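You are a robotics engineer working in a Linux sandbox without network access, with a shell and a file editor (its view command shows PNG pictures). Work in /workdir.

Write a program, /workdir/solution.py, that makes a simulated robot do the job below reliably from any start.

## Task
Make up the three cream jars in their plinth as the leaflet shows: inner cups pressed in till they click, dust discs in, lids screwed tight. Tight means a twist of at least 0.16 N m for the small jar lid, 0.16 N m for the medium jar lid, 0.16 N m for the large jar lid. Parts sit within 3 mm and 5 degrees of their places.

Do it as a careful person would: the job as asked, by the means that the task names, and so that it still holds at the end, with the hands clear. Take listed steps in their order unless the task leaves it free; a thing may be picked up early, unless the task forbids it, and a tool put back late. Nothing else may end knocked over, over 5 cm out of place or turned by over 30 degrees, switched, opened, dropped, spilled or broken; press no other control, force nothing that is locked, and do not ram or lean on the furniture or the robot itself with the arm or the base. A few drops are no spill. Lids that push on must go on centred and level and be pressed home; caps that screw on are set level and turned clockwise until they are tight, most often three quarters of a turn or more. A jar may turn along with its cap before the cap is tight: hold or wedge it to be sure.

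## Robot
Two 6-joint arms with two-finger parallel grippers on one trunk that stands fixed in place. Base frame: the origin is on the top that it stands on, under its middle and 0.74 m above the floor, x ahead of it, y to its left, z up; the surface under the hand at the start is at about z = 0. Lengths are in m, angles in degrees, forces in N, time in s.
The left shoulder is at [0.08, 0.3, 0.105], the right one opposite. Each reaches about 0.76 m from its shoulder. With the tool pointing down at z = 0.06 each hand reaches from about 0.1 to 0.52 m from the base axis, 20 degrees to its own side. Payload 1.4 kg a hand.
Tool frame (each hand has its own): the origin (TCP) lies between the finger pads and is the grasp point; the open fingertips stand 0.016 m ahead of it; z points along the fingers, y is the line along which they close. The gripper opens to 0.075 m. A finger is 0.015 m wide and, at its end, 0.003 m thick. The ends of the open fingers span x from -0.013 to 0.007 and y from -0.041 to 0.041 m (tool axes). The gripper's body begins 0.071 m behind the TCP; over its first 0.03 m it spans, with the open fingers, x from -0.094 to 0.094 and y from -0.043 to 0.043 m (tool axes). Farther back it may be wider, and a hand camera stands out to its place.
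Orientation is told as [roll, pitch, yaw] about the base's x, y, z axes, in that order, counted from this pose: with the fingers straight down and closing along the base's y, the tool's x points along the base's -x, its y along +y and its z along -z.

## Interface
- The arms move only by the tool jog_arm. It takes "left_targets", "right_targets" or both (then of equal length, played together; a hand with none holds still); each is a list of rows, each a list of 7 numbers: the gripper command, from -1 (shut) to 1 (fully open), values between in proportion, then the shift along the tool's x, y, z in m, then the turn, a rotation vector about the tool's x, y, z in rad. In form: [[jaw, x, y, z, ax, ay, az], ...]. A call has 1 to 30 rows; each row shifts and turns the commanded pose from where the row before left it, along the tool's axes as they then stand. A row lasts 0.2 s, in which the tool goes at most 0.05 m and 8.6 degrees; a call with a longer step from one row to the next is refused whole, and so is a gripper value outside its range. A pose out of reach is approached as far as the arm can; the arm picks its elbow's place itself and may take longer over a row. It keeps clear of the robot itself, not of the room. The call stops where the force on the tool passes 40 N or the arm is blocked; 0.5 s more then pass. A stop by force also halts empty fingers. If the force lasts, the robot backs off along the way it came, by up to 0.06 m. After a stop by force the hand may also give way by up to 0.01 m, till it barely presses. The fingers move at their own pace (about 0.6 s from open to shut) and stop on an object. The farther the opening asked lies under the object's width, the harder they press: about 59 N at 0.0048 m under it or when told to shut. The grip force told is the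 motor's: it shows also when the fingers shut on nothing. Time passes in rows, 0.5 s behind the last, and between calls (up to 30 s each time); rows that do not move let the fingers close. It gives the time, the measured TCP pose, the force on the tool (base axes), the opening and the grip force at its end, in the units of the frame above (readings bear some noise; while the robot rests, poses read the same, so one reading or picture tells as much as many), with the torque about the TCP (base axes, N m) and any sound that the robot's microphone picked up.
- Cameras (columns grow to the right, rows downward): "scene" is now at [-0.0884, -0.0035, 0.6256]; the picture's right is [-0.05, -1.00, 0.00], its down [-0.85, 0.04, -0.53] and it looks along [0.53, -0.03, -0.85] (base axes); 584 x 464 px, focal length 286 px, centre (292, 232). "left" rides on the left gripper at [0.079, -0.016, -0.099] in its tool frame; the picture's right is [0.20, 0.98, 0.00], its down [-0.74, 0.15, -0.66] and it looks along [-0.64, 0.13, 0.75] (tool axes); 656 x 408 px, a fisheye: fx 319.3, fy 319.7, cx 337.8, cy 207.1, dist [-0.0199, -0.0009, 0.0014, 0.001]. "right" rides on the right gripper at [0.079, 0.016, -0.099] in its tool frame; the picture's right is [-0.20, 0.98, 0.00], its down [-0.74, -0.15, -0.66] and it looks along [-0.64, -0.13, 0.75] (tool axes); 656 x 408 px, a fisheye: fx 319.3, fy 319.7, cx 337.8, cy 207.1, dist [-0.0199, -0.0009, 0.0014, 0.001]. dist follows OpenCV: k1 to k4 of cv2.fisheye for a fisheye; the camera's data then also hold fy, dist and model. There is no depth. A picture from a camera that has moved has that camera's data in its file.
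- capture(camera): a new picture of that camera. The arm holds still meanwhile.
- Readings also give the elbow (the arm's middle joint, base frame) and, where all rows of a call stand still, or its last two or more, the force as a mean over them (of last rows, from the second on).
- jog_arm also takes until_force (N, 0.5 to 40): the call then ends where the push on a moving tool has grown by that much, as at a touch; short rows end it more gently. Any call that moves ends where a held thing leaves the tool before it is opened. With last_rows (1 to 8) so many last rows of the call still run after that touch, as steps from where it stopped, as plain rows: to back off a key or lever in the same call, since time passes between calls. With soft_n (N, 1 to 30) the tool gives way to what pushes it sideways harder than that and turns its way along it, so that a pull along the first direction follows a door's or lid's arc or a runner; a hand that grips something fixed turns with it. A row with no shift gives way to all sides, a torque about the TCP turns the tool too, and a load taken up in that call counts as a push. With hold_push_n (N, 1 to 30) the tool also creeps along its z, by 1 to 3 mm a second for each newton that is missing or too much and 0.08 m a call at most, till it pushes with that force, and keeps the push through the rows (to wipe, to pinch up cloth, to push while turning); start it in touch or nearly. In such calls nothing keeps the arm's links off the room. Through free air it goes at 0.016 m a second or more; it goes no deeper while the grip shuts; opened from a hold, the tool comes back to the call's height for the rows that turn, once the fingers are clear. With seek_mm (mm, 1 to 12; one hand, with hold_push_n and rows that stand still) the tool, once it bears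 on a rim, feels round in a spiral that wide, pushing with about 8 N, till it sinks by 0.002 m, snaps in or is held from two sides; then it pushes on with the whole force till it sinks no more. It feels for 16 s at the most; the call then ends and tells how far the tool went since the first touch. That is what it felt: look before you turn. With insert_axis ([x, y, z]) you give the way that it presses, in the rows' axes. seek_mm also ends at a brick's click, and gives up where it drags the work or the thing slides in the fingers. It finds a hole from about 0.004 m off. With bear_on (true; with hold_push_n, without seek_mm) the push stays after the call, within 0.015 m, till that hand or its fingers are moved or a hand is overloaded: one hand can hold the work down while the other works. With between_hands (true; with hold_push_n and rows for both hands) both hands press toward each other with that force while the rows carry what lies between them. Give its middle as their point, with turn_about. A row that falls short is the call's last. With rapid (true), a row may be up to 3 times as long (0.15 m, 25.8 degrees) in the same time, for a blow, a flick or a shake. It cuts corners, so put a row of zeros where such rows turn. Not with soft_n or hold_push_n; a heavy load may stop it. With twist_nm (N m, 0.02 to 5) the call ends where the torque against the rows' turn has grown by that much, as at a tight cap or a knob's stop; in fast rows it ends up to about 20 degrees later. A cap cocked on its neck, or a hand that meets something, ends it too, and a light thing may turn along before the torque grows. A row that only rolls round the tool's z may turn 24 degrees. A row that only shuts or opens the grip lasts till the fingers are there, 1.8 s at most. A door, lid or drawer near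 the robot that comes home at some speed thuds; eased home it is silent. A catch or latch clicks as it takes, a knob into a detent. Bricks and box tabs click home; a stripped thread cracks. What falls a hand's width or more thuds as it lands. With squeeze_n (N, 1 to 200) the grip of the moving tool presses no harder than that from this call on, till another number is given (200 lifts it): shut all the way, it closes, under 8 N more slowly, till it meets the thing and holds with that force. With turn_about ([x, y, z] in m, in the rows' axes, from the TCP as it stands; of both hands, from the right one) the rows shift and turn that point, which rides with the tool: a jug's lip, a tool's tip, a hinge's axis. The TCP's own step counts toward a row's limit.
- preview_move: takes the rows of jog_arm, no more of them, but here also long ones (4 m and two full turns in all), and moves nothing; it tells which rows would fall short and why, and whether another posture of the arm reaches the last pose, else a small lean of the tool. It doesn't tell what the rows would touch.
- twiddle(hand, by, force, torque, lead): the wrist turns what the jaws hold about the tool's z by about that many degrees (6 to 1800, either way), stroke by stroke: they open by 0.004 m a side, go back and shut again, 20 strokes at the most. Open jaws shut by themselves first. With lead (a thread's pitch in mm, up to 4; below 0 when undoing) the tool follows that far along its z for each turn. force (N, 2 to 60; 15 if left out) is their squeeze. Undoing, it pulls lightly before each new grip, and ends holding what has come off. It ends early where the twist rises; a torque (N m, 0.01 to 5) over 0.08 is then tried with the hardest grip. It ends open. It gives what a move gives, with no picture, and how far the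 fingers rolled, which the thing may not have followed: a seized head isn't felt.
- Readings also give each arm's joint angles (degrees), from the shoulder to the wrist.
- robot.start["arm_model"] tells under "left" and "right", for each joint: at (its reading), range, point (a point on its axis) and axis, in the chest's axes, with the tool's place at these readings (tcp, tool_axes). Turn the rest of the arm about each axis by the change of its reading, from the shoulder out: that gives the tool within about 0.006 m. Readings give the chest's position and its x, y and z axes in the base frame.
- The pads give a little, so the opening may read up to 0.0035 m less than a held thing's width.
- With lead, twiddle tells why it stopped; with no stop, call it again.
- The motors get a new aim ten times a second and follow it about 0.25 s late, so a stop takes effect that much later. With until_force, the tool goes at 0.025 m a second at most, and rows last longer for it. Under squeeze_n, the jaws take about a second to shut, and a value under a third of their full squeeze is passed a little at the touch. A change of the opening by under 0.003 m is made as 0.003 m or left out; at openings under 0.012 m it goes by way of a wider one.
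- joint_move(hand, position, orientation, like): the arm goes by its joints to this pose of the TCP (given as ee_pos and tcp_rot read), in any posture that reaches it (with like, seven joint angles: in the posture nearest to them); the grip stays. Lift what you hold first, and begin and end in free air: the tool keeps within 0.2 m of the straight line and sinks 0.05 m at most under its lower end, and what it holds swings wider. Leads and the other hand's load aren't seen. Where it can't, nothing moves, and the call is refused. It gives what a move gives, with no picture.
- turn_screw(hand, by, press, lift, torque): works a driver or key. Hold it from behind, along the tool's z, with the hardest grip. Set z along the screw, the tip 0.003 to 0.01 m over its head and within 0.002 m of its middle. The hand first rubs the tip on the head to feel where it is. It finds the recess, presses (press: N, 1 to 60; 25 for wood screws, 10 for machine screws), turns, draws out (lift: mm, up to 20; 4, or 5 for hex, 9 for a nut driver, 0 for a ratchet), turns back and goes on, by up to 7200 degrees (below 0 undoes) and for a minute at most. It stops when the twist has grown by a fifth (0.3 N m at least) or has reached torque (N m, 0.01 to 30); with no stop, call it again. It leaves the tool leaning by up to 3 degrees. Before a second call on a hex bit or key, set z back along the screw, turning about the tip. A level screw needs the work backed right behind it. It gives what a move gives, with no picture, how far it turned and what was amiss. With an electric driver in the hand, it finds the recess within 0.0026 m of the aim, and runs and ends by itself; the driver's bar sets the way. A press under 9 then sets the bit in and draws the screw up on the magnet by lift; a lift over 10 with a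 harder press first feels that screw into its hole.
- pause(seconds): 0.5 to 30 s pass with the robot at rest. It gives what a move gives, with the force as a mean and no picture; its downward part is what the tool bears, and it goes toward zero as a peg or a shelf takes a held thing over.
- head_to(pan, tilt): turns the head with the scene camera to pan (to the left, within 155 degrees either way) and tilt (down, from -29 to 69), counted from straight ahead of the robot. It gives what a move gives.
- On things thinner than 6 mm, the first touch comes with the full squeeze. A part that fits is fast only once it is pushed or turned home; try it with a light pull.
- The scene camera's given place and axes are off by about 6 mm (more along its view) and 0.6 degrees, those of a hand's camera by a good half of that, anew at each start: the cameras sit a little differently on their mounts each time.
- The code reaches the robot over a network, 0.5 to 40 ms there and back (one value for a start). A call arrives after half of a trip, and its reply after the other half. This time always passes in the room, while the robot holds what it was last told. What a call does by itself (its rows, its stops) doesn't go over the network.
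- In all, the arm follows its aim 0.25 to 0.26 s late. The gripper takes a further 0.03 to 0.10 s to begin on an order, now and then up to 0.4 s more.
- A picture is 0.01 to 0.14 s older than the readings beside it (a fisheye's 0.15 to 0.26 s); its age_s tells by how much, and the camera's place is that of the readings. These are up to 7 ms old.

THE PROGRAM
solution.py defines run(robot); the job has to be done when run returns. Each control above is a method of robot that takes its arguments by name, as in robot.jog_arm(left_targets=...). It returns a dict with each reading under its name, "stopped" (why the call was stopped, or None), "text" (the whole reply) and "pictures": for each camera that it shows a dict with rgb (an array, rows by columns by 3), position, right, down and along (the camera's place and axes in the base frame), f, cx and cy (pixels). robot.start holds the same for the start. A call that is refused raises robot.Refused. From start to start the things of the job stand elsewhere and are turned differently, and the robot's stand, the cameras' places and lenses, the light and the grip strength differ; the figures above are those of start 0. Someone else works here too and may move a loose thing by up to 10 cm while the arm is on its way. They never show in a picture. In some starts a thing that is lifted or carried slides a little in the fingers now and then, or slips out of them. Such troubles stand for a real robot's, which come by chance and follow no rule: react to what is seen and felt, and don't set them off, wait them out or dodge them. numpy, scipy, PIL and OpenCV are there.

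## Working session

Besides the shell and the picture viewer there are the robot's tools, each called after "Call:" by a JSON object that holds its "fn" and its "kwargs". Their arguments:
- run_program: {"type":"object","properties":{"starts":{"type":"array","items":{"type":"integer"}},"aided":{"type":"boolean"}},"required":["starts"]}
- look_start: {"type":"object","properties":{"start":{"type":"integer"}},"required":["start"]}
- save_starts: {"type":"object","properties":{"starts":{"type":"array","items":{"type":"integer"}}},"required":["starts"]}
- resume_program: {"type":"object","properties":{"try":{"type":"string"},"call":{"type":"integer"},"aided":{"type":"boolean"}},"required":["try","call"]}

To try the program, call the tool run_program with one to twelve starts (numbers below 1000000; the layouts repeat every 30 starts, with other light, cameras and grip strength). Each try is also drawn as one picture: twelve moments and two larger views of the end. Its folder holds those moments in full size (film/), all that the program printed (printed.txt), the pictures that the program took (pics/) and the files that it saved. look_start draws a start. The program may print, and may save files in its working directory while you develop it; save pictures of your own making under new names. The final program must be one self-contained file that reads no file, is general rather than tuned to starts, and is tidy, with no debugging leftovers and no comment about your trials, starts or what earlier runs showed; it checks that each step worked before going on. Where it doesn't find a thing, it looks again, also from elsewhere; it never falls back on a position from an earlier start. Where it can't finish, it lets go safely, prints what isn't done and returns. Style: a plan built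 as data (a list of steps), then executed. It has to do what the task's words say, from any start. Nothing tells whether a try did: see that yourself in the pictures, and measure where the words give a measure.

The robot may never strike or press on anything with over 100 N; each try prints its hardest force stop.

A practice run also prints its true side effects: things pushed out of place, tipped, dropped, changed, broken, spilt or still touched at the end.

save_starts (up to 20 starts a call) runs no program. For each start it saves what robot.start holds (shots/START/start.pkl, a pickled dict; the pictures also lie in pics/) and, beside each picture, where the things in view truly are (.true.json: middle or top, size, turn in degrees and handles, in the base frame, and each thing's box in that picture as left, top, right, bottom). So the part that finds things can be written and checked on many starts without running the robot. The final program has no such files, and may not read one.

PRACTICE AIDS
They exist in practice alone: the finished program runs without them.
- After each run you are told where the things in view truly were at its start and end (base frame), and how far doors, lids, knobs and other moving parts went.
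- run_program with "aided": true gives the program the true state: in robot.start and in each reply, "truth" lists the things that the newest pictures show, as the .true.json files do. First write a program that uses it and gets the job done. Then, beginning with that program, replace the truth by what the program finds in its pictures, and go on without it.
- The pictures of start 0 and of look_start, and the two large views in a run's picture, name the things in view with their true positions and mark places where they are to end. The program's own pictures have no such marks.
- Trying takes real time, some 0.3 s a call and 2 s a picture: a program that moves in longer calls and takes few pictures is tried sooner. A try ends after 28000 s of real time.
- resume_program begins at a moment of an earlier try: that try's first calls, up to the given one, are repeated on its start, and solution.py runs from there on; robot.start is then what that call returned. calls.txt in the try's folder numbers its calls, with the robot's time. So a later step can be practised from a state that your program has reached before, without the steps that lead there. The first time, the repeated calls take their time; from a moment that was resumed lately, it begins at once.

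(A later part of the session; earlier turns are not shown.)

Call:
{"fn": "run_program", "kwargs": {"starts": [0,1,2,3,4,5,6,7,9,19,22,23], "aided": true}}

```text
start 0: the program ran to its end; ended at 1731 s after 1520 calls; force stops 0; side effects: none; picture: runs/015_start0/film.png
truly, at the start (base frame, m): small outer jar middle [0.176, 0.179, 0.023], turned 132.0 degrees; small dust disc middle [0.277, -0.178, 0.016], turned -53.0 degrees; medium outer jar middle [0.437, 0.176, 0.03], turned -159.0 degrees; medium dust disc middle [0.456, 0.05, 0.016], turned -158.0 degrees; large outer jar middle [0.272, 0.302, 0.031], turned -157.0 degrees; large dust disc middle [0.45, -0.161, 0.016], turned -65.0 degrees; small inner cup middle [0.454, 0.246, 0.025], turned 109.0 degrees; small jar lid middle [0.195, -0.305, 0.018], turned -171.0 degrees; medium inner cup middle [0.17, -0.059, 0.02], turned -12.0 degrees; medium jar lid middle [0.335, -0.281, 0.021], turned -90.0 degrees; large inner cup middle [0.195, -0.127, 0.027], turned 0.0 degrees; large jar lid middle [0.43, -0.348, 0.019], turned 0.0 degrees; teal t-shirt middle [0.447, 0.518, 0.044], its own corners (two of the hem, then the upper outer ends) [[0.353, 0.509, 0.004], [0.457, 0.537, 0.002], [0.366, 0.389, 0.012], [0.378, 0.577, 0.001]], the middle of its top edge [0.557, 0.485, 0.004], 12% lying open; jar plinth middle [0.343, -0.005, 0.02], turned -90.0 degrees; kit board middle [0.345, -0.005, 0.004], turned -90.0 degrees; cream jar leaflet middle [0.612, 0.005, 0.133], turned -90.0 degrees
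truly, at the end (base frame, m): small outer jar middle [0.348, 0.079, 0.041], turned 179.0 degrees; medium outer jar middle [0.348, 0.003, 0.044], turned 179.0 degrees; large outer jar middle [0.161, 0.049, 0.023], turned 139.0 degrees; large dust disc middle [0.45, -0.161, 0.016], turned -65.0 degrees; small jar lid middle [0.348, 0.079, 0.064], turned 29.0 degrees; medium jar lid middle [0.348, 0.003, 0.069], turned 80.0 degrees; large inner cup middle [0.195, -0.127, 0.027], turned 0.0 degrees; large jar lid middle [0.43, -0.348, 0.019], turned 0.0 degrees; teal t-shirt middle [0.447, 0.518, 0.044], its own corners (two of the hem, then the upper outer ends) [[0.353, 0.509, 0.004], [0.457, 0.537, 0.002], [0.366, 0.389, 0.012], [0.378, 0.577, 0.001]], the middle of its top edge [0.557, 0.485, 0.004], 12% lying open
put in the large outer jar: the fingers met something on the way down
put in the large outer jar: the fingers met something on the way down
put in the large outer jar: it would not sit square in the hand
put in the large outer jar: it would not sit square in the hand
put in the large outer jar: it would not sit square in the hand
put in the large outer jar: it would not sit square in the hand
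put on the small jar lid: the fingers met something on the way down
put on the small jar lid: the fingers met something on the way down
Not done: put in the large outer jar; put in the large inner cup; press the large inner cup home; put in the large dust disc; put on the large jar lid; screw the large jar lid tight
calls 1520 time 1731 real 2064

start 1: the program ran to its end; ended at 2404 s after 2039 calls; force stops 0; side effects: none; picture: runs/015_start1/film.png
truly, at the start (base frame, m): small outer jar middle [0.373, 0.349, 0.027], turned 10.0 degrees; small dust disc middle [0.235, -0.171, 0.016], turned 68.0 degrees; medium outer jar middle [0.453, 0.059, 0.03], turned 111.0 degrees; medium dust disc middle [0.331, -0.143, 0.016], turned 0.0 degrees; large outer jar middle [0.22, 0.341, 0.031], turned -80.0 degrees; large dust disc middle [0.442, -0.082, 0.016], turned -6.0 degrees; small inner cup middle [0.207, 0.122, 0.025], turned 144.0 degrees; small jar lid middle [0.197, -0.265, 0.019], turned 118.0 degrees; medium inner cup middle [0.088, -0.021, 0.02], turned 122.0 degrees; medium jar lid middle [0.336, -0.264, 0.021], turned 165.0 degrees; large inner cup middle [0.247, 0.035, 0.029], turned -105.0 degrees; large jar lid middle [0.458, -0.264, 0.021], turned 149.0 degrees; jar plinth middle [0.343, 0.045, 0.02], turned -90.0 degrees; cream jar leaflet middle [0.599, 0.107, 0.133], turned -89.0 degrees; kit board middle [0.345, 0.045, 0.004], turned -90.0 degrees; teal t-shirt middle [0.447, 0.568, 0.044], its own corners (two of the hem, then the upper outer ends) [[0.353, 0.559, 0.004], [0.457, 0.587, 0.002], [0.366, 0.439, 0.012], [0.378, 0.627, 0.001]], the middle of its top edge [0.557, 0.535, 0.004], 12% lying open
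truly, at the end (base frame, m): small outer jar middle [0.348, 0.129, 0.041], turned -91.0 degrees; medium outer jar middle [0.348, 0.053, 0.044], turned 179.0 degrees; large outer jar middle [0.348, -0.031, 0.045], turned 179.0 degrees; large dust disc middle [0.348, -0.031, 0.072], turned -12.0 degrees; small jar lid middle [0.348, 0.129, 0.064], turned 71.0 degrees; medium jar lid middle [0.348, 0.053, 0.069], turned 135.0 degrees; large inner cup middle [0.348, -0.031, 0.049], turned 134.0 degrees; large jar lid middle [0.348, -0.031, 0.072], turned 123.0 degrees; teal t-shirt middle [0.447, 0.568, 0.044], its own corners (two of the hem, then the upper outer ends) [[0.353, 0.559, 0.004], [0.457, 0.587, 0.002], [0.366, 0.439, 0.012], [0.378, 0.627, 0.001]], the middle of its top edge [0.557, 0.535, 0.004], 12% lying open
put in the large outer jar: it would not sit square in the hand
put in the large outer jar: it would not sit square in the hand
put in the large outer jar: the fingers met something on the way down
put in the small outer jar: the fingers met something on the way down
put in the small outer jar: the fingers met something on the way down
press the medium inner cup home: it has not clicked home
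press the medium inner cup home: it has not clicked home
put in the small dust disc: it does not sit right
put on the small jar lid: the fingers met something on the way down
put on the small jar lid: the fingers met something on the way down
put on the small jar lid: it has slid askew in the fingers
put on the small jar lid: it has slid askew in the fingers
put on the medium jar lid: the fingers met something on the way down
put on the medium jar lid: it does not go in
All three jars are made up.
calls 2039 time 2404 real 3069

start 2: the program ran to its end; ended at 1817 s after 1394 calls; force stops 0; side effects: none; picture: runs/015_start2/film.png
truly, at the start (base frame, m): small outer jar middle [0.253, 0.264, 0.027], turned -1.0 degrees; small dust disc middle [0.143, -0.015, 0.008], turned 36.0 degrees; medium outer jar middle [0.453, 0.136, 0.03], turned -178.0 degrees; medium dust disc middle [0.449, -0.109, 0.016], turned 62.0 degrees; large outer jar middle [0.372, 0.316, 0.031], turned -61.0 degrees; large dust disc middle [0.361, -0.209, 0.016], turned -79.0 degrees; small inner cup middle [0.265, 0.12, 0.025], turned 69.0 degrees; small jar lid middle [0.196, -0.239, 0.018], turned 101.0 degrees; medium inner cup middle [0.251, -0.067, 0.028], turned 113.0 degrees; medium jar lid middle [0.521, -0.367, 0.013], turned -100.0 degrees; large inner cup middle [0.231, -0.139, 0.029], turned 103.0 degrees; large jar lid middle [0.387, -0.419, 0.013], turned 90.0 degrees; teal t-shirt middle [0.447, 0.518, 0.044], its own corners (two of the hem, then the upper outer ends) [[0.353, 0.509, 0.004], [0.457, 0.537, 0.002], [0.366, 0.389, 0.012], [0.378, 0.577, 0.001]], the middle of its top edge [0.557, 0.485, 0.004], 12% lying open; jar plinth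 middle [0.343, -0.005, 0.02], turned -90.0 degrees; kit board middle [0.345, -0.005, 0.004], turned -90.0 degrees; cream jar leaflet middle [0.603, -0.034, 0.133], turned -89.0 degrees
truly, at the end (base frame, m): small outer jar middle [0.346, 0.08, 0.05], turned 82.0 degrees; small dust disc middle [0.143, -0.015, 0.008], turned 36.0 degrees; medium outer jar middle [0.348, 0.004, 0.044], turned -90.0 degrees; large outer jar middle [0.348, -0.081, 0.045], turned 180.0 degrees; large dust disc middle [0.348, -0.081, 0.072], turned 39.0 degrees; small inner cup middle [0.346, 0.08, 0.054], turned 140.0 degrees; small jar lid middle [0.195, -0.239, 0.018], turned 101.0 degrees; medium jar lid middle [0.348, 0.004, 0.069], turned 19.0 degrees; large inner cup middle [0.348, -0.081, 0.049], turned 91.0 degrees; large jar lid middle [0.348, -0.081, 0.072], turned 6.0 degrees; teal t-shirt middle [0.447, 0.518, 0.044], its own corners (two of the hem, then the upper outer ends) [[0.353, 0.509, 0.004], [0.457, 0.537, 0.002], [0.366, 0.389, 0.012], [0.378, 0.577, 0.001]], the middle of its top edge [0.557, 0.485, 0.004], 12% lying open
put in the medium outer jar: it slipped out of the fingers
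put in the small inner cup: it does not sit right
put in the small inner cup: it does not sit right
press the small inner cup home: it has not clicked home
press the small inner cup home: it has not clicked home
press the small inner cup home: it has not clicked home
press the small inner cup home: it has not clicked home
press the small inner cup home: it has not clicked home
press the small inner cup home: it has not clicked home
put in the medium dust disc: it does not go in
put in the medium dust disc: it does not go in
put on the large jar lid: it does not sit right
Not done: press the small inner cup home; put in the small dust disc; put on the small jar lid; screw the small jar lid tight
calls 1394 time 1817 real 2421

start 3: the program ran to its end; ended at 1252 s after 992 calls; force stops 0; side effects: none; picture: runs/015_start3/film.png
truly, at the start (base frame, m): small outer jar middle [0.242, 0.212, 0.027], turned 124.0 degrees; small dust disc middle [0.156, -0.323, 0.008], turned 35.0 degrees; medium outer jar middle [0.44, 0.096, 0.03], turned 148.0 degrees; medium dust disc middle [0.455, -0.229, 0.016], turned -156.0 degrees; large outer jar middle [0.275, 0.1, 0.031], turned 86.0 degrees; large dust disc middle [0.434, -0.31, 0.016], turned -169.0 degrees; small inner cup middle [0.259, 0.006, 0.025], turned 34.0 degrees; small jar lid middle [0.26, -0.429, 0.021], turned 73.0 degrees; medium inner cup middle [0.23, -0.173, 0.028], turned 37.0 degrees; medium jar lid middle [0.507, -0.403, 0.017], turned -69.0 degrees; large inner cup middle [0.149, -0.089, 0.021], turned 88.0 degrees; large jar lid middle [0.376, -0.431, 0.021], turned 30.0 degrees; teal t-shirt middle [0.447, 0.418, 0.044], its own corners (two of the hem, then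 the upper outer ends) [[0.353, 0.409, 0.004], [0.457, 0.437, 0.002], [0.366, 0.289, 0.012], [0.378, 0.477, 0.001]], the middle of its top edge [0.557, 0.385, 0.004], 12% lying open; jar plinth middle [0.343, -0.105, 0.02], turned -90.0 degrees; kit board middle [0.345, -0.105, 0.004], turned -90.0 degrees; cream jar leaflet middle [0.612, -0.103, 0.133], turned -90.0 degrees
truly, at the end (base frame, m): small outer jar middle [0.348, -0.02, 0.041], turned 90.0 degrees; small dust disc middle [0.156, -0.323, 0.008], turned 35.0 degrees; medium outer jar middle [0.348, -0.096, 0.044], turned 89.0 degrees; medium dust disc middle [0.348, -0.096, 0.069], turned -150.0 degrees; large outer jar middle [0.348, -0.181, 0.045], turned 90.0 degrees; large dust disc middle [0.348, -0.18, 0.072], turned -162.0 degrees; small inner cup middle [0.348, -0.02, 0.045], turned -38.0 degrees; small jar lid middle [0.26, -0.429, 0.021], turned 73.0 degrees; medium inner cup middle [0.348, -0.096, 0.047], turned 25.0 degrees; medium jar lid middle [0.348, -0.096, 0.069], turned -164.0 degrees; large jar lid middle [0.348, -0.181, 0.072], turned -51.0 degrees; teal t-shirt middle [0.447, 0.418, 0.044], its own corners (two of the hem, then the upper outer ends) [[0.353, 0.409, 0.004], [0.457, 0.437, 0.002], [0.366, 0.289, 0.012], [0.378, 0.477, 0.001]], the middle of its top edge [0.557, 0.385, 0.004], 12% lying open; jar plinth middle [0.343, -0.105, 0.02], turned -90.0 degrees; kit board middle [0.345, -0.105, 0.004], turned -90.0 degrees
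put in the small dust disc: the fingers met something on the way down
put in the small dust disc: the fingers met something on the way down
put in the small dust disc: the fingers met something on the way down
put in the small dust disc: the fingers met something on the way down
put in the small dust disc: no hand can get at it
put in the small dust disc: the fingers met something on the way down
Not done: put in the small dust disc; put on the small jar lid; screw the small jar lid tight
calls 992 time 1252 real 1666

start 4: the program ran to its end; ended at 1731 s after 1438 calls; force stops 0; side effects: none; picture: runs/015_start4/film.png
truly, at the start (base frame, m): small outer jar middle [0.209, 0.188, 0.027], turned -79.0 degrees; small dust disc middle [0.232, -0.126, 0.016], turned -91.0 degrees; medium outer jar middle [0.455, 0.138, 0.03], turned 173.0 degrees; medium dust disc middle [0.443, -0.146, 0.016], turned 92.0 degrees; large outer jar middle [0.354, 0.23, 0.031], turned 62.0 degrees; large dust disc middle [0.467, -0.27, 0.016], turned -77.0 degrees; small inner cup middle [0.218, 0.091, 0.025], turned -62.0 degrees; small jar lid middle [0.192, -0.329, 0.018], turned -112.0 degrees; medium inner cup middle [0.19, -0.01, 0.024], turned 103.0 degrees; medium jar lid middle [0.348, -0.398, 0.019], turned 93.0 degrees; large inner cup middle [0.118, -0.116, 0.021], turned -118.0 degrees; large jar lid middle [0.429, -0.406, 0.018], turned -51.0 degrees; teal t-shirt middle [0.447, 0.468, 0.044], its own corners (two of the hem, then the upper outer ends) [[0.353, 0.459, 0.004], [0.457, 0.487, 0.002], [0.366, 0.339, 0.012], [0.378, 0.527, 0.001]], the middle of its top edge [0.557, 0.435, 0.004], 12% lying open; jar plinth middle [0.343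, -0.055, 0.02], turned -90.0 degrees; kit board middle [0.345, -0.055, 0.004], turned -90.0 degrees; cream jar leaflet middle [0.62, 0.052, 0.133], turned -89.0 degrees
truly, at the end (base frame, m): small outer jar middle [0.348, 0.029, 0.041], turned -90.0 degrees; medium outer jar middle [0.348, -0.047, 0.044], turned 89.0 degrees; medium dust disc middle [0.348, -0.048, 0.069], turned -173.0 degrees; large outer jar middle [0.348, -0.131, 0.045], turned -91.0 degrees; large dust disc middle [0.348, -0.131, 0.072], turned 29.0 degrees; small jar lid middle [0.348, 0.029, 0.064], turned -4.0 degrees; medium inner cup middle [0.348, -0.047, 0.047], turned 52.0 degrees; medium jar lid middle [0.348, -0.047, 0.069], turned 24.0 degrees; large inner cup middle [0.348, -0.131, 0.049], turned -167.0 degrees; large jar lid middle [0.348, -0.131, 0.072], turned -121.0 degrees; teal t-shirt middle [0.447, 0.468, 0.044], its own corners (two of the hem, then the upper outer ends) [[0.353, 0.459, 0.004], [0.457, 0.487, 0.002], [0.366, 0.339, 0.012], [0.378, 0.527, 0.001]], the middle of its top edge [0.557, 0.435, 0.004], 12% lying open
put in the large outer jar: the fingers met something on the way down
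put in the large inner cup: it has slid askew in the fingers
put in the medium inner cup: the fingers met something on the way down
put in the medium dust disc: it does not sit right
put in the small dust disc: it does not sit right
put in the small dust disc: it does not sit right
put in the small dust disc: it does not sit right
put in the small dust disc: it does not sit right
put in the small dust disc: it does not sit right
put on the small jar lid: the fingers met something on the way down
put on the small jar lid: the fingers met something on the way down
put on the small jar lid: the fingers met something on the way down
put on the small jar lid: the fingers met something on the way down
put on the small jar lid: the fingers met something on the way down
All three jars are made up.
calls 1438 time 1731 real 2201

start 5: the program ran to its end; ended at 1636 s after 1196 calls; force stops 0; side effects: none; picture: runs/015_start5/film.png
truly, at the start (base frame, m): small outer jar middle [0.227, 0.223, 0.027], turned 21.0 degrees; small dust disc middle [0.145, 0.004, 0.008], turned -157.0 degrees; medium outer jar middle [0.438, -0.021, 0.03], turned 0.0 degrees; medium dust disc middle [0.343, -0.157, 0.016], turned -174.0 degrees; large outer jar middle [0.334, 0.314, 0.031], turned 139.0 degrees; large dust disc middle [0.428, -0.13, 0.016], turned -112.0 degrees; small inner cup middle [0.221, 0.127, 0.025], turned -76.0 degrees; small jar lid middle [0.213, -0.283, 0.019], turned 148.0 degrees; medium inner cup middle [0.185, -0.134, 0.023], turned -114.0 degrees; medium jar lid middle [0.462, -0.322, 0.013], turned -58.0 degrees; large inner cup middle [0.254, -0.058, 0.029], turned 26.0 degrees; large jar lid middle [0.388, -0.232, 0.021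], turned 28.0 degrees; jar plinth middle [0.343, 0.045, 0.02], turned -90.0 degrees; kit board middle [0.345, 0.045, 0.004], turned -90.0 degrees; teal t-shirt middle [0.447, 0.568, 0.044], its own corners (two of the hem, then the upper outer ends) [[0.353, 0.559, 0.004], [0.457, 0.587, 0.002], [0.366, 0.439, 0.012], [0.378, 0.627, 0.001]], the middle of its top edge [0.557, 0.535, 0.004], 12% lying open; cream jar leaflet middle [0.62, 0.068, 0.133], turned -91.0 degrees
truly, at the end (base frame, m): small outer jar middle [0.348, 0.129, 0.041], turned 0.0 degrees; small dust disc middle [0.349, 0.129, 0.064], turned 149.0 degrees; medium outer jar middle [0.438, -0.021, 0.03], turned 0.0 degrees; medium dust disc middle [0.343, -0.157, 0.016], turned -174.0 degrees; large outer jar middle [0.348, -0.031, 0.045], turned 89.0 degrees; large dust disc middle [0.348, -0.031, 0.072], turned -175.0 degrees; small inner cup middle [0.348, 0.129, 0.045], turned -61.0 degrees; small jar lid middle [0.212, -0.284, 0.018], turned 147.0 degrees; medium inner cup middle [0.185, -0.135, 0.022], turned -114.0 degrees; medium jar lid middle [0.462, -0.322, 0.013], turned -58.0 degrees; large inner cup middle [0.348, -0.031, 0.049], turned -46.0 degrees; large jar lid middle [0.348, -0.031, 0.072], turned -104.0 degrees; teal t-shirt middle [0.447, 0.568, 0.044], its own corners (two of the hem, then the upper outer ends) [[0.353, 0.559, 0.004], [0.457, 0.587, 0.002], [0.366, 0.439, 0.012], [0.378, 0.627, 0.001]], the middle of its top edge [0.557, 0.535, 0.004], 12% lying open
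put in the medium outer jar: the fingers met something on the way down
put in the medium outer jar: it is never where it was seen
put in the medium outer jar: it is never where it was seen
put in the medium outer jar: it is never where it was seen
put in the medium outer jar: it is never where it was seen
put in the medium outer jar: it is never where it was seen
put in the small dust disc: it does not sit right
put in the small dust disc: it does not sit right
put in the small dust disc: it does not sit right
put in the small dust disc: it does not sit right
put in the small dust disc: it does not sit right
put in the small dust disc: it does not sit right
Not done: put in the medium outer jar; put in the medium inner cup; press the medium inner cup home; put in the medium dust disc; put in the small dust disc; put on the small jar lid; screw the small jar lid tight; put on the medium jar lid; screw the medium jar lid tight
calls 1196 time 1636 real 1804

start 6: the program ran to its end; ended at 1556 s after 1371 calls; force stops 0; side effects: none; picture: runs/015_start6/film.png
truly, at the start (base frame, m): small outer jar middle [0.089, 0.1, 0.019], turned -51.0 degrees; small dust disc middle [0.131, -0.128, 0.008], turned -102.0 degrees; medium outer jar middle [0.461, 0.052, 0.03], turned -98.0 degrees; medium dust disc middle [0.44, -0.057, 0.016], turned 9.0 degrees; large outer jar middle [0.377, 0.177, 0.031], turned -18.0 degrees; large dust disc middle [0.4, -0.225, 0.016], turned 173.0 degrees; small inner cup middle [0.249, 0.031, 0.025], turned -90.0 degrees; small jar lid middle [0.251, -0.399, 0.018], turned 94.0 degrees; medium inner cup middle [0.12, -0.038, 0.02], turned 127.0 degrees; medium jar lid middle [0.32, -0.413, 0.017],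 turned -116.0 degrees; large inner cup middle [0.192, -0.224, 0.026], turned 128.0 degrees; large jar lid middle [0.419, -0.405, 0.018], turned -73.0 degrees; teal t-shirt middle [0.447, 0.468, 0.044], its own corners (two of the hem, then the upper outer ends) [[0.353, 0.459, 0.004], [0.457, 0.487, 0.002], [0.366, 0.339, 0.012], [0.378, 0.527, 0.001]], the middle of its top edge [0.557, 0.435, 0.004], 12% lying open; jar plinth middle [0.343, -0.055, 0.02], turned -90.0 degrees; kit board middle [0.345, -0.055, 0.004], turned -90.0 degrees; cream jar leaflet middle [0.612, -0.051, 0.133], turned -90.0 degrees
truly, at the end (base frame, m): small outer jar middle [0.348, 0.029, 0.041], turned -91.0 degrees; small dust disc middle [0.131, -0.128, 0.008], turned -102.0 degrees; medium outer jar middle [0.348, -0.047, 0.044], turned 179.0 degrees; large outer jar middle [0.159, 0.047, 0.023], turned -61.0 degrees; large dust disc middle [0.4, -0.225, 0.016], turned 173.0 degrees; small inner cup middle [0.193, 0.016, 0.019], turned -107.0 degrees; small jar lid middle [0.25, -0.4, 0.018], turned 94.0 degrees; medium jar lid middle [0.348, -0.047, 0.069], turned 175.0 degrees; large inner cup middle [0.192, -0.224, 0.026], turned 128.0 degrees; large jar lid middle [0.42, -0.405, 0.018], turned -74.0 degrees; teal t-shirt middle [0.447, 0.468, 0.044], its own corners (two of the hem, then the upper outer ends) [[0.353, 0.459, 0.004], [0.457, 0.487, 0.002], [0.366, 0.339, 0.012], [0.378, 0.527, 0.001]], the middle of its top edge [0.557, 0.435, 0.004], 12% lying open
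put in the large outer jar: the fingers met something on the way down
put in the large outer jar: the fingers met something on the way down
put in the large outer jar: it would not sit square in the hand
put in the large outer jar: it would not sit square in the hand
put in the large outer jar: it would not sit square in the hand
put in the large outer jar: it would not sit square in the hand
put in the medium outer jar: the fingers met something on the way down
put in the small inner cup: no hand can get at it
put in the small inner cup: no hand can get at it
put in the small inner cup: no hand can get at it
put in the small inner cup: no hand can get at it
put in the small inner cup: no hand can get at it
put in the small inner cup: no hand can get at it
Not done: put in the large outer jar; put in the large inner cup; press the large inner cup home; put in the small inner cup; press the small inner cup home; put in the large dust disc; put in the small dust disc; put on the small jar lid; screw the small jar lid tight; put on the large jar lid; screw the large jar lid tight
calls 1371 time 1556 real 1803

start 7: the program ran to its end; ended at 1248 s after 1010 calls; force stops 0; side effects: none; picture: runs/015_start7/film.png
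truly, at the start (base frame, m): small outer jar middle [0.258, 0.301, 0.027], turned 4.0 degrees; small dust disc middle [0.094, -0.155, 0.008], turned 112.0 degrees; medium outer jar middle [0.435, 0.18, 0.03], turned 25.0 degrees; medium dust disc middle [0.331, -0.143, 0.016], turned 0.0 degrees; large outer jar middle [0.25, 0.435, 0.023], turned 39.0 degrees; large dust disc middle [0.471, -0.04, 0.016], turned -177.0 degrees; small inner cup middle [0.222, 0.149, 0.025], turned -70.0 degrees; small jar lid middle [0.23, -0.214, 0.021], turned -14.0 degrees; medium inner cup middle [0.238, 0.013, 0.028], turned 85.0 degrees; medium jar lid middle [0.444, -0.248, 0.021], turned 117.0 degrees; large inner cup middle [0.112, -0.05, 0.021], turned 87.0 degrees; large jar lid middle [0.354, -0.311, 0.017], turned -16.0 degrees; jar plinth middle [0.343, 0.045, 0.02], turned -90.0 degrees; kit board middle [0.345, 0.045, 0.004], turned -90.0 degrees; teal t-shirt middle [0.447, 0.568, 0.044], its own corners (two of the hem, then the upper outer ends) [[0.353, 0.559, 0.004], [0.457, 0.587, 0.002], [0.366, 0.439, 0.012], [0.378, 0.627, 0.001]], the middle of its top edge [0.557, 0.535, 0.004], 12% lying open; cream jar leaflet middle [0.608, 0.045, 0.133], turned -90.0 degrees
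truly, at the end (base frame, m): small outer jar middle [0.347, 0.128, 0.041], turned 0.0 degrees; small dust disc middle [0.094, -0.155, 0.008], turned 112.0 degrees; medium outer jar middle [0.348, 0.053, 0.044], turned 0.0 degrees; large outer jar middle [0.348, -0.031, 0.045], turned -90.0 degrees; large dust disc middle [0.348, -0.031, 0.072], turned 157.0 degrees; small inner cup middle [0.347, 0.128, 0.045], turned -66.0 degrees; small jar lid middle [0.23, -0.214, 0.021], turned -14.0 degrees; medium jar lid middle [0.348, 0.053, 0.069], turned -82.0 degrees; large inner cup middle [0.348, -0.031, 0.049], turned -54.0 degrees; large jar lid middle [0.348, -0.031, 0.072], turned -112.0 degrees; teal t-shirt middle [0.447, 0.568, 0.044], its own corners (two of the hem, then the upper outer ends) [[0.353, 0.559, 0.004], [0.457, 0.587, 0.002], [0.366, 0.439, 0.012], [0.378, 0.627, 0.001]], the middle of its top edge [0.557, 0.535, 0.004], 12% lying open
put in the large outer jar: it slipped out of the fingers
put in the medium dust disc: it does not sit right
put in the small dust disc: the fingers met something on the way down
put in the small dust disc: a place is out of reach
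put in the small dust disc: a place is out of reach
put in the small dust disc: a place is out of reach
put in the small dust disc: a place is out of reach
put in the small dust disc: a place is out of reach
Not done: put in the small dust disc; put on the small jar lid; screw the small jar lid tight
calls 1010 time 1248 real 1651

start 9: the program ran to its end; ended at 1351 s after 1032 calls; force stops 0; side effects: none; picture: runs/015_start9/film.png
truly, at the start (base frame, m): small outer jar middle [0.362, 0.247, 0.027], turned -7.0 degrees; small dust disc middle [0.15, -0.148, 0.008], turned 4.0 degrees; medium outer jar middle [0.438, -0.032, 0.03], turned 111.0 degrees; medium dust disc middle [0.435, -0.16, 0.016], turned -167.0 degrees; large outer jar middle [0.275, 0.287, 0.03], turned -36.0 degrees; large dust disc middle [0.424, -0.234, 0.016], turned 27.0 degrees; small inner cup middle [0.251, 0.011, 0.025], turned -149.0 degrees; small jar lid middle [0.269, -0.4, 0.018], turned 165.0 degrees; medium inner cup middle [0.072, -0.146, 0.02], turned 126.0 degrees; medium jar lid middle [0.32, -0.311, 0.021], turned -84.0 degrees; large inner cup middle [0.169, -0.008, 0.021], turned -106.0 degrees; large jar lid middle [0.35, -0.407, 0.018], turned -81.0 degrees; teal t-shirt middle [0.447, 0.468, 0.044], its own corners (two of the hem, then the upper outer ends) [[0.353, 0.459, 0.004], [0.457, 0.487, 0.002], [0.366, 0.339, 0.012], [0.378, 0.527, 0.001]], the middle of its top edge [0.557, 0.435, 0.004], 12% lying open; jar plinth middle [0.343, -0.055, 0.02], turned -90.0 degrees; kit board middle [0.345, -0.055, 0.004], turned -90.0 degrees; cream jar leaflet middle [0.615, -0.082, 0.133], turned -91.0 degrees
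truly, at the end (base frame, m): small outer jar middle [0.348, 0.029, 0.041], turned -91.0 degrees; medium outer jar middle [0.348, -0.047, 0.044], turned 179.0 degrees; medium dust disc middle [0.348, -0.047, 0.069], turned -141.0 degrees; large outer jar middle [0.348, -0.131, 0.045], turned -90.0 degrees; large dust disc middle [0.348, -0.13, 0.072], turned 27.0 degrees; small jar lid middle [0.348, 0.029, 0.064], turned 22.0 degrees; medium inner cup middle [0.348, -0.047, 0.047], turned 17.0 degrees; medium jar lid middle [0.348, -0.047, 0.069], turned 177.0 degrees; large inner cup middle [0.348, -0.131, 0.049], turned -159.0 degrees; large jar lid middle [0.348, -0.131, 0.072], turned -150.0 degrees; teal t-shirt middle [0.447, 0.468, 0.044], its own corners (two of the hem, then the upper outer ends) [[0.353, 0.459, 0.004], [0.457, 0.487, 0.002], [0.366, 0.339, 0.012], [0.378, 0.527, 0.001]], the middle of its top edge [0.557, 0.435, 0.004], 12% lying open
put in the medium outer jar: it slipped out of the fingers
All three jars are made up.
calls 1032 time 1351 real 1775

start 19: the program ran to its end; ended at 21 s after 13 calls; force stops 0; side effects: none; picture: runs/015_start19/film.png
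truly, at the start (base frame, m): small outer jar middle [0.219, 0.366, 0.027], turned -33.0 degrees; small dust disc middle [0.267, 0.02, 0.016], turned -97.0 degrees; medium outer jar middle [0.444, 0.341, 0.03], turned -157.0 degrees; medium dust disc middle [0.439, 0.046, 0.016], turned -129.0 degrees; large outer jar middle [0.31, 0.419, 0.031], turned -120.0 degrees; large dust disc middle [0.333, -0.03, 0.016], turned -99.0 degrees; small inner cup middle [0.166, 0.218, 0.014], turned -92.0 degrees; small jar lid middle [0.295, -0.116, 0.021], turned 60.0 degrees; medium inner cup middle [0.249, 0.155, 0.028], turned -90.0 degrees; medium jar lid middle [0.35, -0.201, 0.018], turned -41.0 degrees; large inner cup middle [0.178, 0.108, 0.021], turned -5.0 degrees; large jar lid middle [0.456, -0.199, 0.019], turned 77.0 degrees; jar plinth middle [0.343, 0.145, 0.02], turned -90.0 degrees; kit board middle [0.345, 0.145, 0.004], turned -90.0 degrees; cream jar leaflet middle [0.615, 0.119, 0.133], turned -92.0 degrees; teal t-shirt middle [0.447, 0.668, 0.044], its own corners (two of the hem, then the upper outer ends) [[0.353, 0.659, 0.004], [0.457, 0.687, 0.002], [0.366, 0.539, 0.012], [0.378, 0.727, 0.001]], the middle of its top edge [0.557, 0.635, 0.004], 12% lying open
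truly, at the end (base frame, m): small outer jar middle [0.219, 0.366, 0.027], turned -33.0 degrees; small dust disc middle [0.267, 0.02, 0.016], turned -97.0 degrees; medium outer jar middle [0.444, 0.341, 0.03], turned -157.0 degrees; medium dust disc middle [0.439, 0.046, 0.016], turned -129.0 degrees; large outer jar middle [0.31, 0.419, 0.031], turned -120.0 degrees; large dust disc middle [0.333, -0.03, 0.016], turned -99.0 degrees; small inner cup middle [0.166, 0.218, 0.014], turned -92.0 degrees; small jar lid middle [0.295, -0.116, 0.021], turned 60.0 degrees; medium inner cup middle [0.249, 0.155, 0.028], turned -90.0 degrees; medium jar lid middle [0.35, -0.201, 0.018], turned -41.0 degrees; large inner cup middle [0.178, 0.108, 0.021], turned -5.0 degrees; large jar lid middle [0.456, -0.199, 0.019], turned 77.0 degrees; teal t-shirt middle [0.447, 0.668, 0.044], its own corners (two of the hem, then the upper outer ends) [[0.353, 0.659, 0.004], [0.457, 0.687, 0.002], [0.366, 0.539, 0.012], [0.378, 0.727, 0.001]], the middle of its top edge [0.557, 0.635, 0.004], 12% lying open; jar plinth middle [0.343, 0.145, 0.02], turned -90.0 degrees; kit board middle [0.345, 0.145, 0.004], turned -90.0 degrees
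find the plinth: the arm met something on its way
find the plinth: the hand met something on its way
find the plinth: the hand met something on its way
find the plinth: the hand met something on its way
find the plinth: the hand met something on its way
find the plinth: the hand met something on its way
take the hands clear: the hand met something on its way
take the hands clear: the hand met something on its way
take the hands clear: the hand met something on its way
take the hands clear: the hand met something on its way
take the hands clear: the hand met something on its way
take the hands clear: the hand met something on its way
Not done: find the plinth; calibrate the left arm; calibrate the right arm; put in the large outer jar; put in the medium outer jar; put in the small outer jar; put in the large inner cup; press the large inner cup home; put in the medium inner cup; press the medium inner cup home; put in the small inner cup; press the small inner cup home; put in the large dust disc; put in the medium dust disc; put in the small dust disc; put on the small jar lid; screw the small jar lid tight; put on the medium jar lid; screw the medium jar lid tight; put on the large jar lid; screw the large jar lid tight; take the hands clear
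calls 13 time 21 real 19

start 22: the program ran to its end; ended at 2060 s after 1648 calls; force stops 0; side effects: none; picture: runs/015_start22/film.png
truly, at the start (base frame, m): small outer jar middle [0.218, 0.109, 0.027], turned -155.0 degrees; small dust disc middle [0.097, -0.062, 0.008], turned 167.0 degrees; medium outer jar middle [0.45, 0.151, 0.03], turned -12.0 degrees; medium dust disc middle [0.385, -0.229, 0.016], turned -86.0 degrees; large outer jar middle [0.267, 0.225, 0.031], turned -176.0 degrees; large dust disc middle [0.445, -0.066, 0.016], turned -12.0 degrees; small inner cup middle [0.392, 0.273, 0.025], turned 89.0 degrees; small jar lid middle [0.308, -0.325, 0.021], turned -108.0 degrees; medium inner cup middle [0.162, -0.029, 0.018], turned -95.0 degrees; medium jar lid middle [0.499, -0.344, 0.018], turned -174.0 degrees; large inner cup middle [0.258, -0.181, 0.029], turned -14.0 degrees; large jar lid middle [0.336, -0.436, 0.013], turned 26.0 degrees; teal t-shirt middle [0.447, 0.468, 0.044], its own corners (two of the hem, then the upper outer ends) [[0.353, 0.459, 0.004], [0.457, 0.487, 0.002], [0.366, 0.339, 0.012], [0.378, 0.527, 0.001]], the middle of its top edge [0.557, 0.435, 0.004], 12% lying open; jar plinth middle [0.343, -0.055, 0.02], turned -90.0 degrees; kit board middle [0.345, -0.055, 0.004], turned -90.0 degrees; cream jar leaflet middle [0.601, -0.086, 0.133], turned -89.0 degrees
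truly, at the end (base frame, m): small outer jar middle [0.347, 0.029, 0.041], turned -90.0 degrees; small dust disc middle [0.347, 0.03, 0.064], turned 163.0 degrees; medium outer jar middle [0.348, -0.047, 0.044], turned -1.0 degrees; medium dust disc middle [0.385, -0.229, 0.016], turned -86.0 degrees; large outer jar middle [0.348, -0.131, 0.045], turned 90.0 degrees; large dust disc middle [0.347, -0.131, 0.072], turned 29.0 degrees; small inner cup middle [0.347, 0.029, 0.045], turned 98.0 degrees; small jar lid middle [0.236, 0.113, 0.021], turned 175.0 degrees; medium inner cup middle [0.157, -0.112, 0.018], turned -96.0 degrees; medium jar lid middle [0.499, -0.344, 0.018], turned -173.0 degrees; large inner cup middle [0.348, -0.131, 0.049], turned -14.0 degrees; large jar lid middle [0.348, -0.131, 0.072], turned -34.0 degrees; teal t-shirt middle [0.447, 0.468, 0.044], its own corners (two of the hem, then the upper outer ends) [[0.353, 0.459, 0.004], [0.457, 0.487, 0.002], [0.366, 0.339, 0.012], [0.378, 0.527, 0.001]], the middle of its top edge [0.557, 0.435, 0.004], 12% lying open
put in the medium inner cup: the fingers met something on the way down
put in the medium inner cup: it is never where it was seen
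put in the medium inner cup: the fingers met something on the way down
put in the medium inner cup: a place is out of reach
put in the medium inner cup: a place is out of reach
put in the medium inner cup: a place is out of reach
put in the small dust disc: it does not sit right
put in the small dust disc: it does not sit right
put in the small dust disc: it does not sit right
put in the small dust disc: it does not sit right
put on the small jar lid: it has slid askew in the fingers
put on the small jar lid: it has slid askew in the fingers
put on the small jar lid: it has slid askew in the fingers
put on the small jar lid: it has slid askew in the fingers
put on the small jar lid: it has slid askew in the fingers
put on the small jar lid: it has slid askew in the fingers
Not done: put in the medium inner cup; press the medium inner cup home; put in the medium dust disc; put on the small jar lid; screw the small jar lid tight; put on the medium jar lid; screw the medium jar lid tight
calls 1648 time 2060 real 2455

start 23: the program ran to its end; ended at 1396 s after 1123 calls; force stops 0; side effects: none; picture: runs/015_start23/film.png
truly, at the start (base frame, m): small outer jar middle [0.288, 0.301, 0.023], turned 63.0 degrees; small dust disc middle [0.198, -0.216, 0.013], turned 119.0 degrees; medium outer jar middle [0.412, 0.13, 0.03], turned -110.0 degrees; medium dust disc middle [0.429, -0.079, 0.016], turned 86.0 degrees; large outer jar middle [0.191, 0.178, 0.029], turned -88.0 degrees; large dust disc middle [0.419, -0.245, 0.016], turned 54.0 degrees; small inner cup middle [0.251, 0.07, 0.025], turned -5.0 degrees; small jar lid middle [0.259, -0.369, 0.021], turned 82.0 degrees; medium inner cup middle [0.121, -0.081, 0.02], turned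 61.0 degrees; medium jar lid middle [0.326, -0.29, 0.021], turned -177.0 degrees; large inner cup middle [0.212, -0.027, 0.029], turned -46.0 degrees; large jar lid middle [0.392, -0.478, 0.013], turned -117.0 degrees; teal t-shirt middle [0.447, 0.468, 0.044], its own corners (two of the hem, then the upper outer ends) [[0.353, 0.459, 0.004], [0.457, 0.487, 0.002], [0.366, 0.339, 0.012], [0.378, 0.527, 0.001]], the middle of its top edge [0.557, 0.435, 0.004], 12% lying open; jar plinth middle [0.343, -0.055, 0.02], turned -90.0 degrees; kit board middle [0.345, -0.055, 0.004], turned -90.0 degrees; cream jar leaflet middle [0.614, -0.076, 0.133], turned -90.0 degrees
truly, at the end (base frame, m): small outer jar middle [0.348, 0.029, 0.041], turned -1.0 degrees; medium outer jar middle [0.348, -0.047, 0.044], turned 179.0 degrees; medium dust disc middle [0.348, -0.047, 0.069], turned -30.0 degrees; large outer jar middle [0.348, -0.131, 0.045], turned -91.0 degrees; large dust disc middle [0.348, -0.131, 0.072], turned 20.0 degrees; small jar lid middle [0.348, 0.029, 0.064], turned -70.0 degrees; medium inner cup middle [0.348, -0.047, 0.047], turned -48.0 degrees; medium jar lid middle [0.348, -0.047, 0.069], turned 91.0 degrees; large inner cup middle [0.348, -0.131, 0.049], turned -85.0 degrees; large jar lid middle [0.348, -0.131, 0.072], turned 173.0 degrees; teal t-shirt middle [0.447, 0.468, 0.044], its own corners (two of the hem, then the upper outer ends) [[0.353, 0.459, 0.004], [0.457, 0.487, 0.002], [0.366, 0.339, 0.012], [0.378, 0.527, 0.001]], the middle of its top edge [0.557, 0.435, 0.004], 12% lying open
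put in the large dust disc: it does not sit right
put in the medium dust disc: it does not sit right
put in the medium dust disc: it does not sit right
All three jars are made up.
calls 1123 time 1396 real 1892
```

```bash
cd /workdir && cat > dev/lg.sh <<'EOF'
#!/bin/bash
# lg.sh run from to [width]: a log between two call numbers, without the plinth lines
awk -v a=$2 -v b=$3 '$1>=a && $1<=b' /workdir/runs/$1/log.txt | grep -v "   plinth" | cut -c1-${4:-170}
EOF
chmod +x dev/lg.sh; dev/lg.sh 015_start19 0 8 260; dev/lg.sh 015_start0 50 150
```

```text
0 0 STEP find the plinth
2 7    ! jog_arm stopped in row 14 (right hand): the arm was blocked; the commanded pose is now the measured one [] {}
2 7   overview TROUBLE the arm met something on its way
3 9    ! jog_arm stopped in row 3 (right hand): the arm was blocked; the commanded pose is now the measured one [] {}
3 9   overview TROUBLE the hand met something on its way
4 10    ! jog_arm stopped in row 3 (right hand): the arm was blocked; the commanded pose is now the measured one [] {}
4 10   overview TROUBLE the hand met something on its way
5 12    ! jog_arm stopped in row 3 (right hand): the arm was blocked; the commanded pose is now the measured one [] {}
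5 12   overview TROUBLE the hand met something on its way
6 13    ! jog_arm stopped in row 3 (right hand): the arm was blocked (forearm on something outside); the commanded pose is now the measured one [] {}
6 13   overview TROUBLE the hand met something on its way
7 14    ! jog_arm stopped in row 3 (right hand): the arm was blocked (forearm on something outside); the commanded pose is now the measured one [] {}
7 14   overview TROUBLE the hand met something on its way
7 14 FAILED find the plinth real 14
7 14 STEP take the hands clear
8 15    ! jog_arm stopped in row 3 (right hand): the arm was blocked (forearm on something outside); the commanded pose is now the measured one [] {}
54 88  errors [ 7.1 -9.4 -2.5 -0.2 -0.8  0.2] [ 0.1  0.6 -0.3  0.1 -2.2  2. ] [-2.7  5.  -2.2 -0.2 -0.2 -0.2]
54 88 DONE calibrate the right arm real 102
54 88 STEP put in the large outer jar
54 88   choose large outer jar [272.9 298.   30.9] t3 ['right'] ('left', 'pitch 0', 0.075)
58 98   survey ['mjar', 'ljar'] none []
58 98   choose large outer jar [272.4 300.9  31.3] t0 ['right'] ('left', 'pitch 0', 0.07)
61 102   poise True large outer jar [272.3 301.1  31.8] t0 s0.79/97  TRUE [272. 302.  31.] t0 y-157.0 [0.008, 0.054]
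66 109   shut l p[272.5 301.3  44.1] q6 21 room 33 F[1.32, -0.31, 0.7] M-0.02 w57.9
70 112   grip True s0.78/93 [ 0.1 -0.2 35.9] [0.1 0.2] w57.9
75 118   grip True s0.75/90 [-0.2  0.2 36.1] [ 0.2 -0.3] w57.9
75 118   survey ['sjar'] none []
83 127   released l p[165.9  43.7  86. ] q6 27 room 23 F[-0.3, -0.2, -0.5] M0.02 w73.8
83 127   set down l p[165.9  43.7  86. ] q6 27 room 23 F[-0.3, -0.2, -0.5] M0.02 w73.8
83 127   choose large outer jar [164.1  44.7  22.6] t0 ['right'] ('right', 'pitch 0', 0.075)
88 140   survey ['ljar', 'mcup', 'sdisc'] none []
88 140   choose large outer jar [164.3  46.2  22.4] t0 ['right'] ('right', 'pitch 0', 0.075)
91 148   poise True large outer jar [164.2  46.3  22.7] t0 s0.77/100  TRUE [161.  48.  23.] t0 y139.0 [0.0, 0.046]
101 157   take TROUBLE the fingers met something on the way down
103 159   choose large outer jar [164.2  46.3  22.7] t0 ['right'] ('right', 'pitch 0', 0.075)
106 164   survey ['ljar'] none []
106 164   choose large outer jar [164.6  44.2  21.6] t0 ['right'] ('right', 'pitch 0', 0.075)
109 166   poise True large outer jar [164.6  44.7  22.2] t0 s0.66/86  TRUE [161.  48.  23.] t0 y139.0 [0.0, 0.046]
118 174   take TROUBLE the fingers met something on the way down
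122 182   choose large outer jar [164.6  44.7  22.2] t0 ['right'] ('left', 'pitch 0', 0.075)
126 189   survey ['sjar', 'ljar'] none []
126 189   choose large outer jar [164.4  44.8  22.3] t0 ['right'] ('left', 'pitch 0', 0.075)
129 192   poise True large outer jar [164.7  45.1  22.2] t0 s0.67/92  TRUE [161.  48.  23.] t0 y139.0 [0.0, 0.046]
137 199   unsettled [ 0.8 -1.7  0.9] 0.5
138 202   shut l p[164.8  45.5  37.2] q6 27 room 34 F[-0.09, -0.12, -0.5] M0.0 w57.9
142 205   grip True s0.77/94 [-0.7 -0.1 37.7] [-0.3  0. ] w57.9
145 207   grip True s0.76/92 [-0.8  0.1 37.7] [-0.2 -0.1] w57.9
145 207   survey ['sjar'] none []
```

View /workdir/runs/015_start19/film.png

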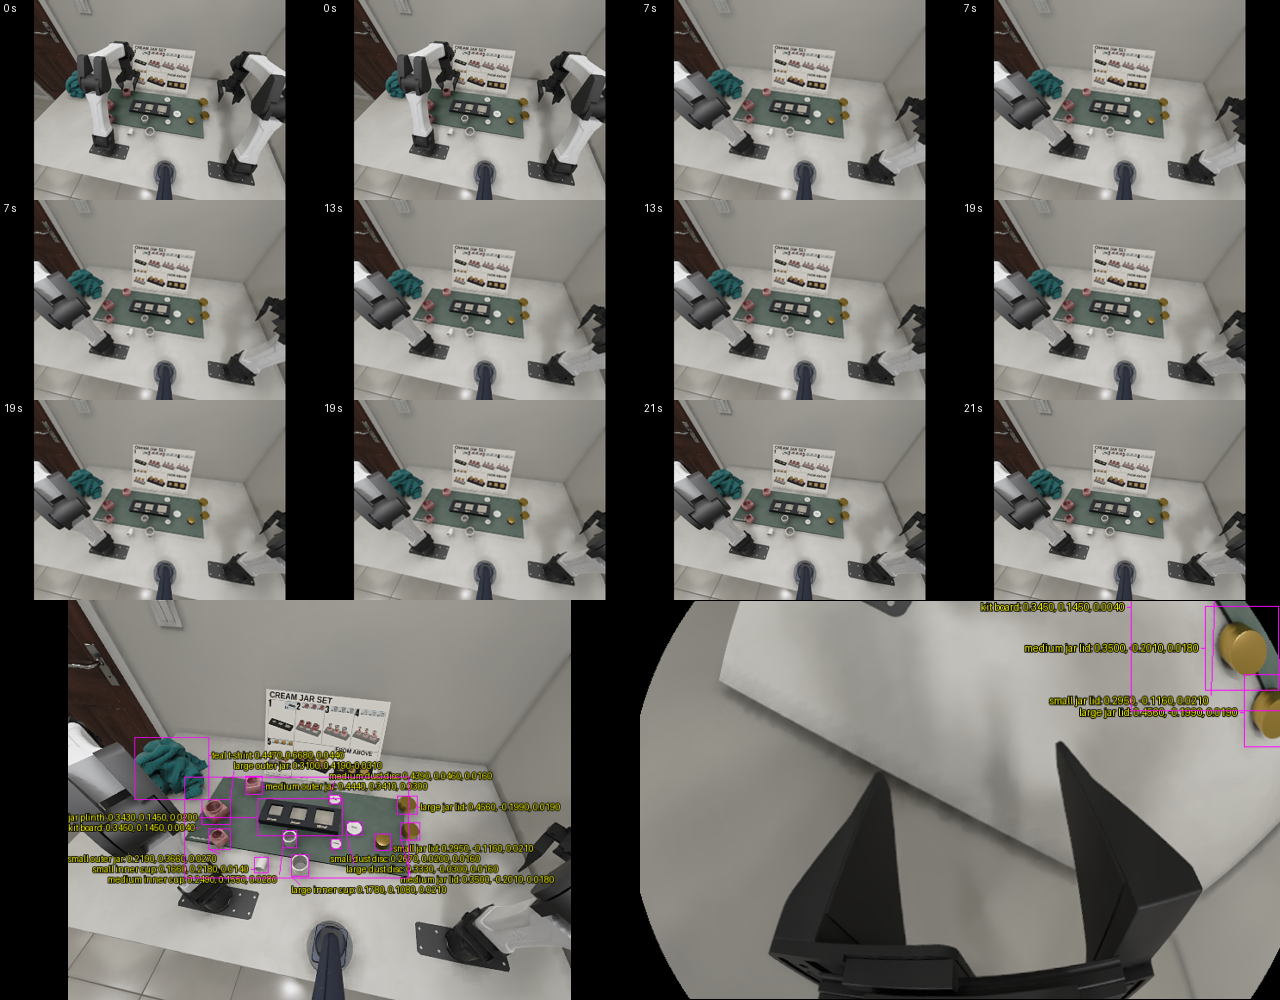

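```bash
cd /workdir && head -30 runs/015_start19/calls.txt | cut -c1-250; ls runs/015_start19 runs/015_start19/film; for r in runs/015_*; do echo $r $(grep -c "   ! " $r/log.txt); grep "   ! " $r/log.txt | grep -v "snap" | sed 's/^[0-9]* [0-9]* *! //; s/row [0-9]*/row/; s/[0-9.]\+/N/g' | cut -c1-150 | sort | uniq -c; done
```

```text
1 4.0 s jog_arm
2 7.2 s jog_arm
3 8.6 s jog_arm
4 10.1 s jog_arm
5 11.6 s jog_arm
6 12.9 s jog_arm
7 14.3 s jog_arm
8 15.4 s jog_arm
9 16.4 s jog_arm
10 17.6 s jog_arm
11 18.8 s jog_arm
12 20.1 s jog_arm
13 21.4 s jog_arm
runs/015_start19:
calls.txt
film
film.png
log.txt
pics
printed.txt
solution.py

runs/015_start19/film:
00_0s.png
01_0s.png
02_7s.png
03_7s.png
04_7s.png
05_13s.png
06_13s.png
07_19s.png
08_19s.png
09_19s.png
10_21s.png
11_21s.png
runs/015_start0 6
      4 jog_arm stopped in row (left hand): the torque grew by the amount asked; the commanded pose is now the measured one [] {'hold_push_n': N, 'twist_nm': 
runs/015_start1 10
      1 jog_arm stopped in row (left hand): the force on the tool changed by as much as was asked; the commanded pose now lies on the row's line, as far along
      4 jog_arm stopped in row (left hand): the torque grew by the amount asked; the commanded pose is now the measured one [] {'hold_push_n': N, 'twist_nm': 
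      2 jog_arm stopped in row (right hand): the torque grew by the amount asked; the commanded pose is now the measured one [] {'hold_push_n': N, 'twist_nm':
runs/015_start19 12
      6 jog_arm stopped in row (right hand): the arm was blocked (forearm on something outside); the commanded pose is now the measured one [] {}
      6 jog_arm stopped in row (right hand): the arm was blocked; the commanded pose is now the measured one [] {}
runs/015_start2 8
      1 jog_arm stopped in row (left hand): the held thing left the tool; the commanded pose is now the measured one [] {}
      2 jog_arm stopped in row (left hand): the torque grew by the amount asked; the commanded pose is now the measured one [] {'hold_push_n': N, 'twist_nm': 
      2 jog_arm stopped in row (right hand): the torque grew by the amount asked; the commanded pose is now the measured one [] {'hold_push_n': N, 'twist_nm':
runs/015_start22 6
      2 jog_arm stopped in row (left hand): the force on the tool changed by as much as was asked; the commanded pose now lies on the row's line, as far along
      2 jog_arm stopped in row (right hand): the torque grew by the amount asked; the commanded pose is now the measured one [] {'hold_push_n': N, 'twist_nm':
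runs/015_start23 10
      1 jog_arm stopped in row (left hand): the force on the tool changed by as much as was asked; the commanded pose now lies on the row's line, as far along
      2 jog_arm stopped in row (left hand): the torque grew by the amount asked; the commanded pose is now the measured one [] {'hold_push_n': N, 'twist_nm': 
      4 jog_arm stopped in row (right hand): the torque grew by the amount asked; the commanded pose is now the measured one [] {'hold_push_n': N, 'twist_nm':
runs/015_start3 7
      4 jog_arm stopped in row (right hand): the torque grew by the amount asked; the commanded pose is now the measured one [] {'hold_push_n': N, 'twist_nm':
runs/015_start4 10
      1 jog_arm stopped in row (left hand): the force on the tool changed by as much as was asked; the commanded pose now lies on the row's line, as far along
      2 jog_arm stopped in row (left hand): the torque grew by the amount asked; the commanded pose is now the measured one [] {'hold_push_n': N, 'twist_nm': 
      4 jog_arm stopped in row (right hand): the torque grew by the amount asked; the commanded pose is now the measured one [] {'hold_push_n': N, 'twist_nm':
runs/015_start5 4
      2 jog_arm stopped in row (right hand): the torque grew by the amount asked; the commanded pose is now the measured one [] {'hold_push_n': N, 'twist_nm':
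runs/015_start6 7
      4 jog_arm stopped in row (left hand): the force on the tool changed by as much as was asked; the commanded pose now lies on the row's line, as far along
      2 jog_arm stopped in row (right hand): the torque grew by the amount asked; the commanded pose is now the measured one [] {'hold_push_n': N, 'twist_nm':
runs/015_start7 8
      2 jog_arm stopped in row (left hand): the torque grew by the amount asked; the commanded pose is now the measured one [] {'hold_push_n': N, 'twist_nm': 
      1 jog_arm stopped in row (right hand): the held thing left the tool; the commanded pose is now the measured one [] {}
      2 jog_arm stopped in row (right hand): the torque grew by the amount asked; the commanded pose is now the measured one [] {'hold_push_n': N, 'twist_nm':
runs/015_start9 9
      2 jog_arm stopped in row (left hand): the torque grew by the amount asked; the commanded pose is now the measured one [] {'hold_push_n': N, 'twist_nm': 
      4 jog_arm stopped in row (right hand): the torque grew by the amount asked; the commanded pose is now the measured one [] {'hold_push_n': N, 'twist_nm':
```

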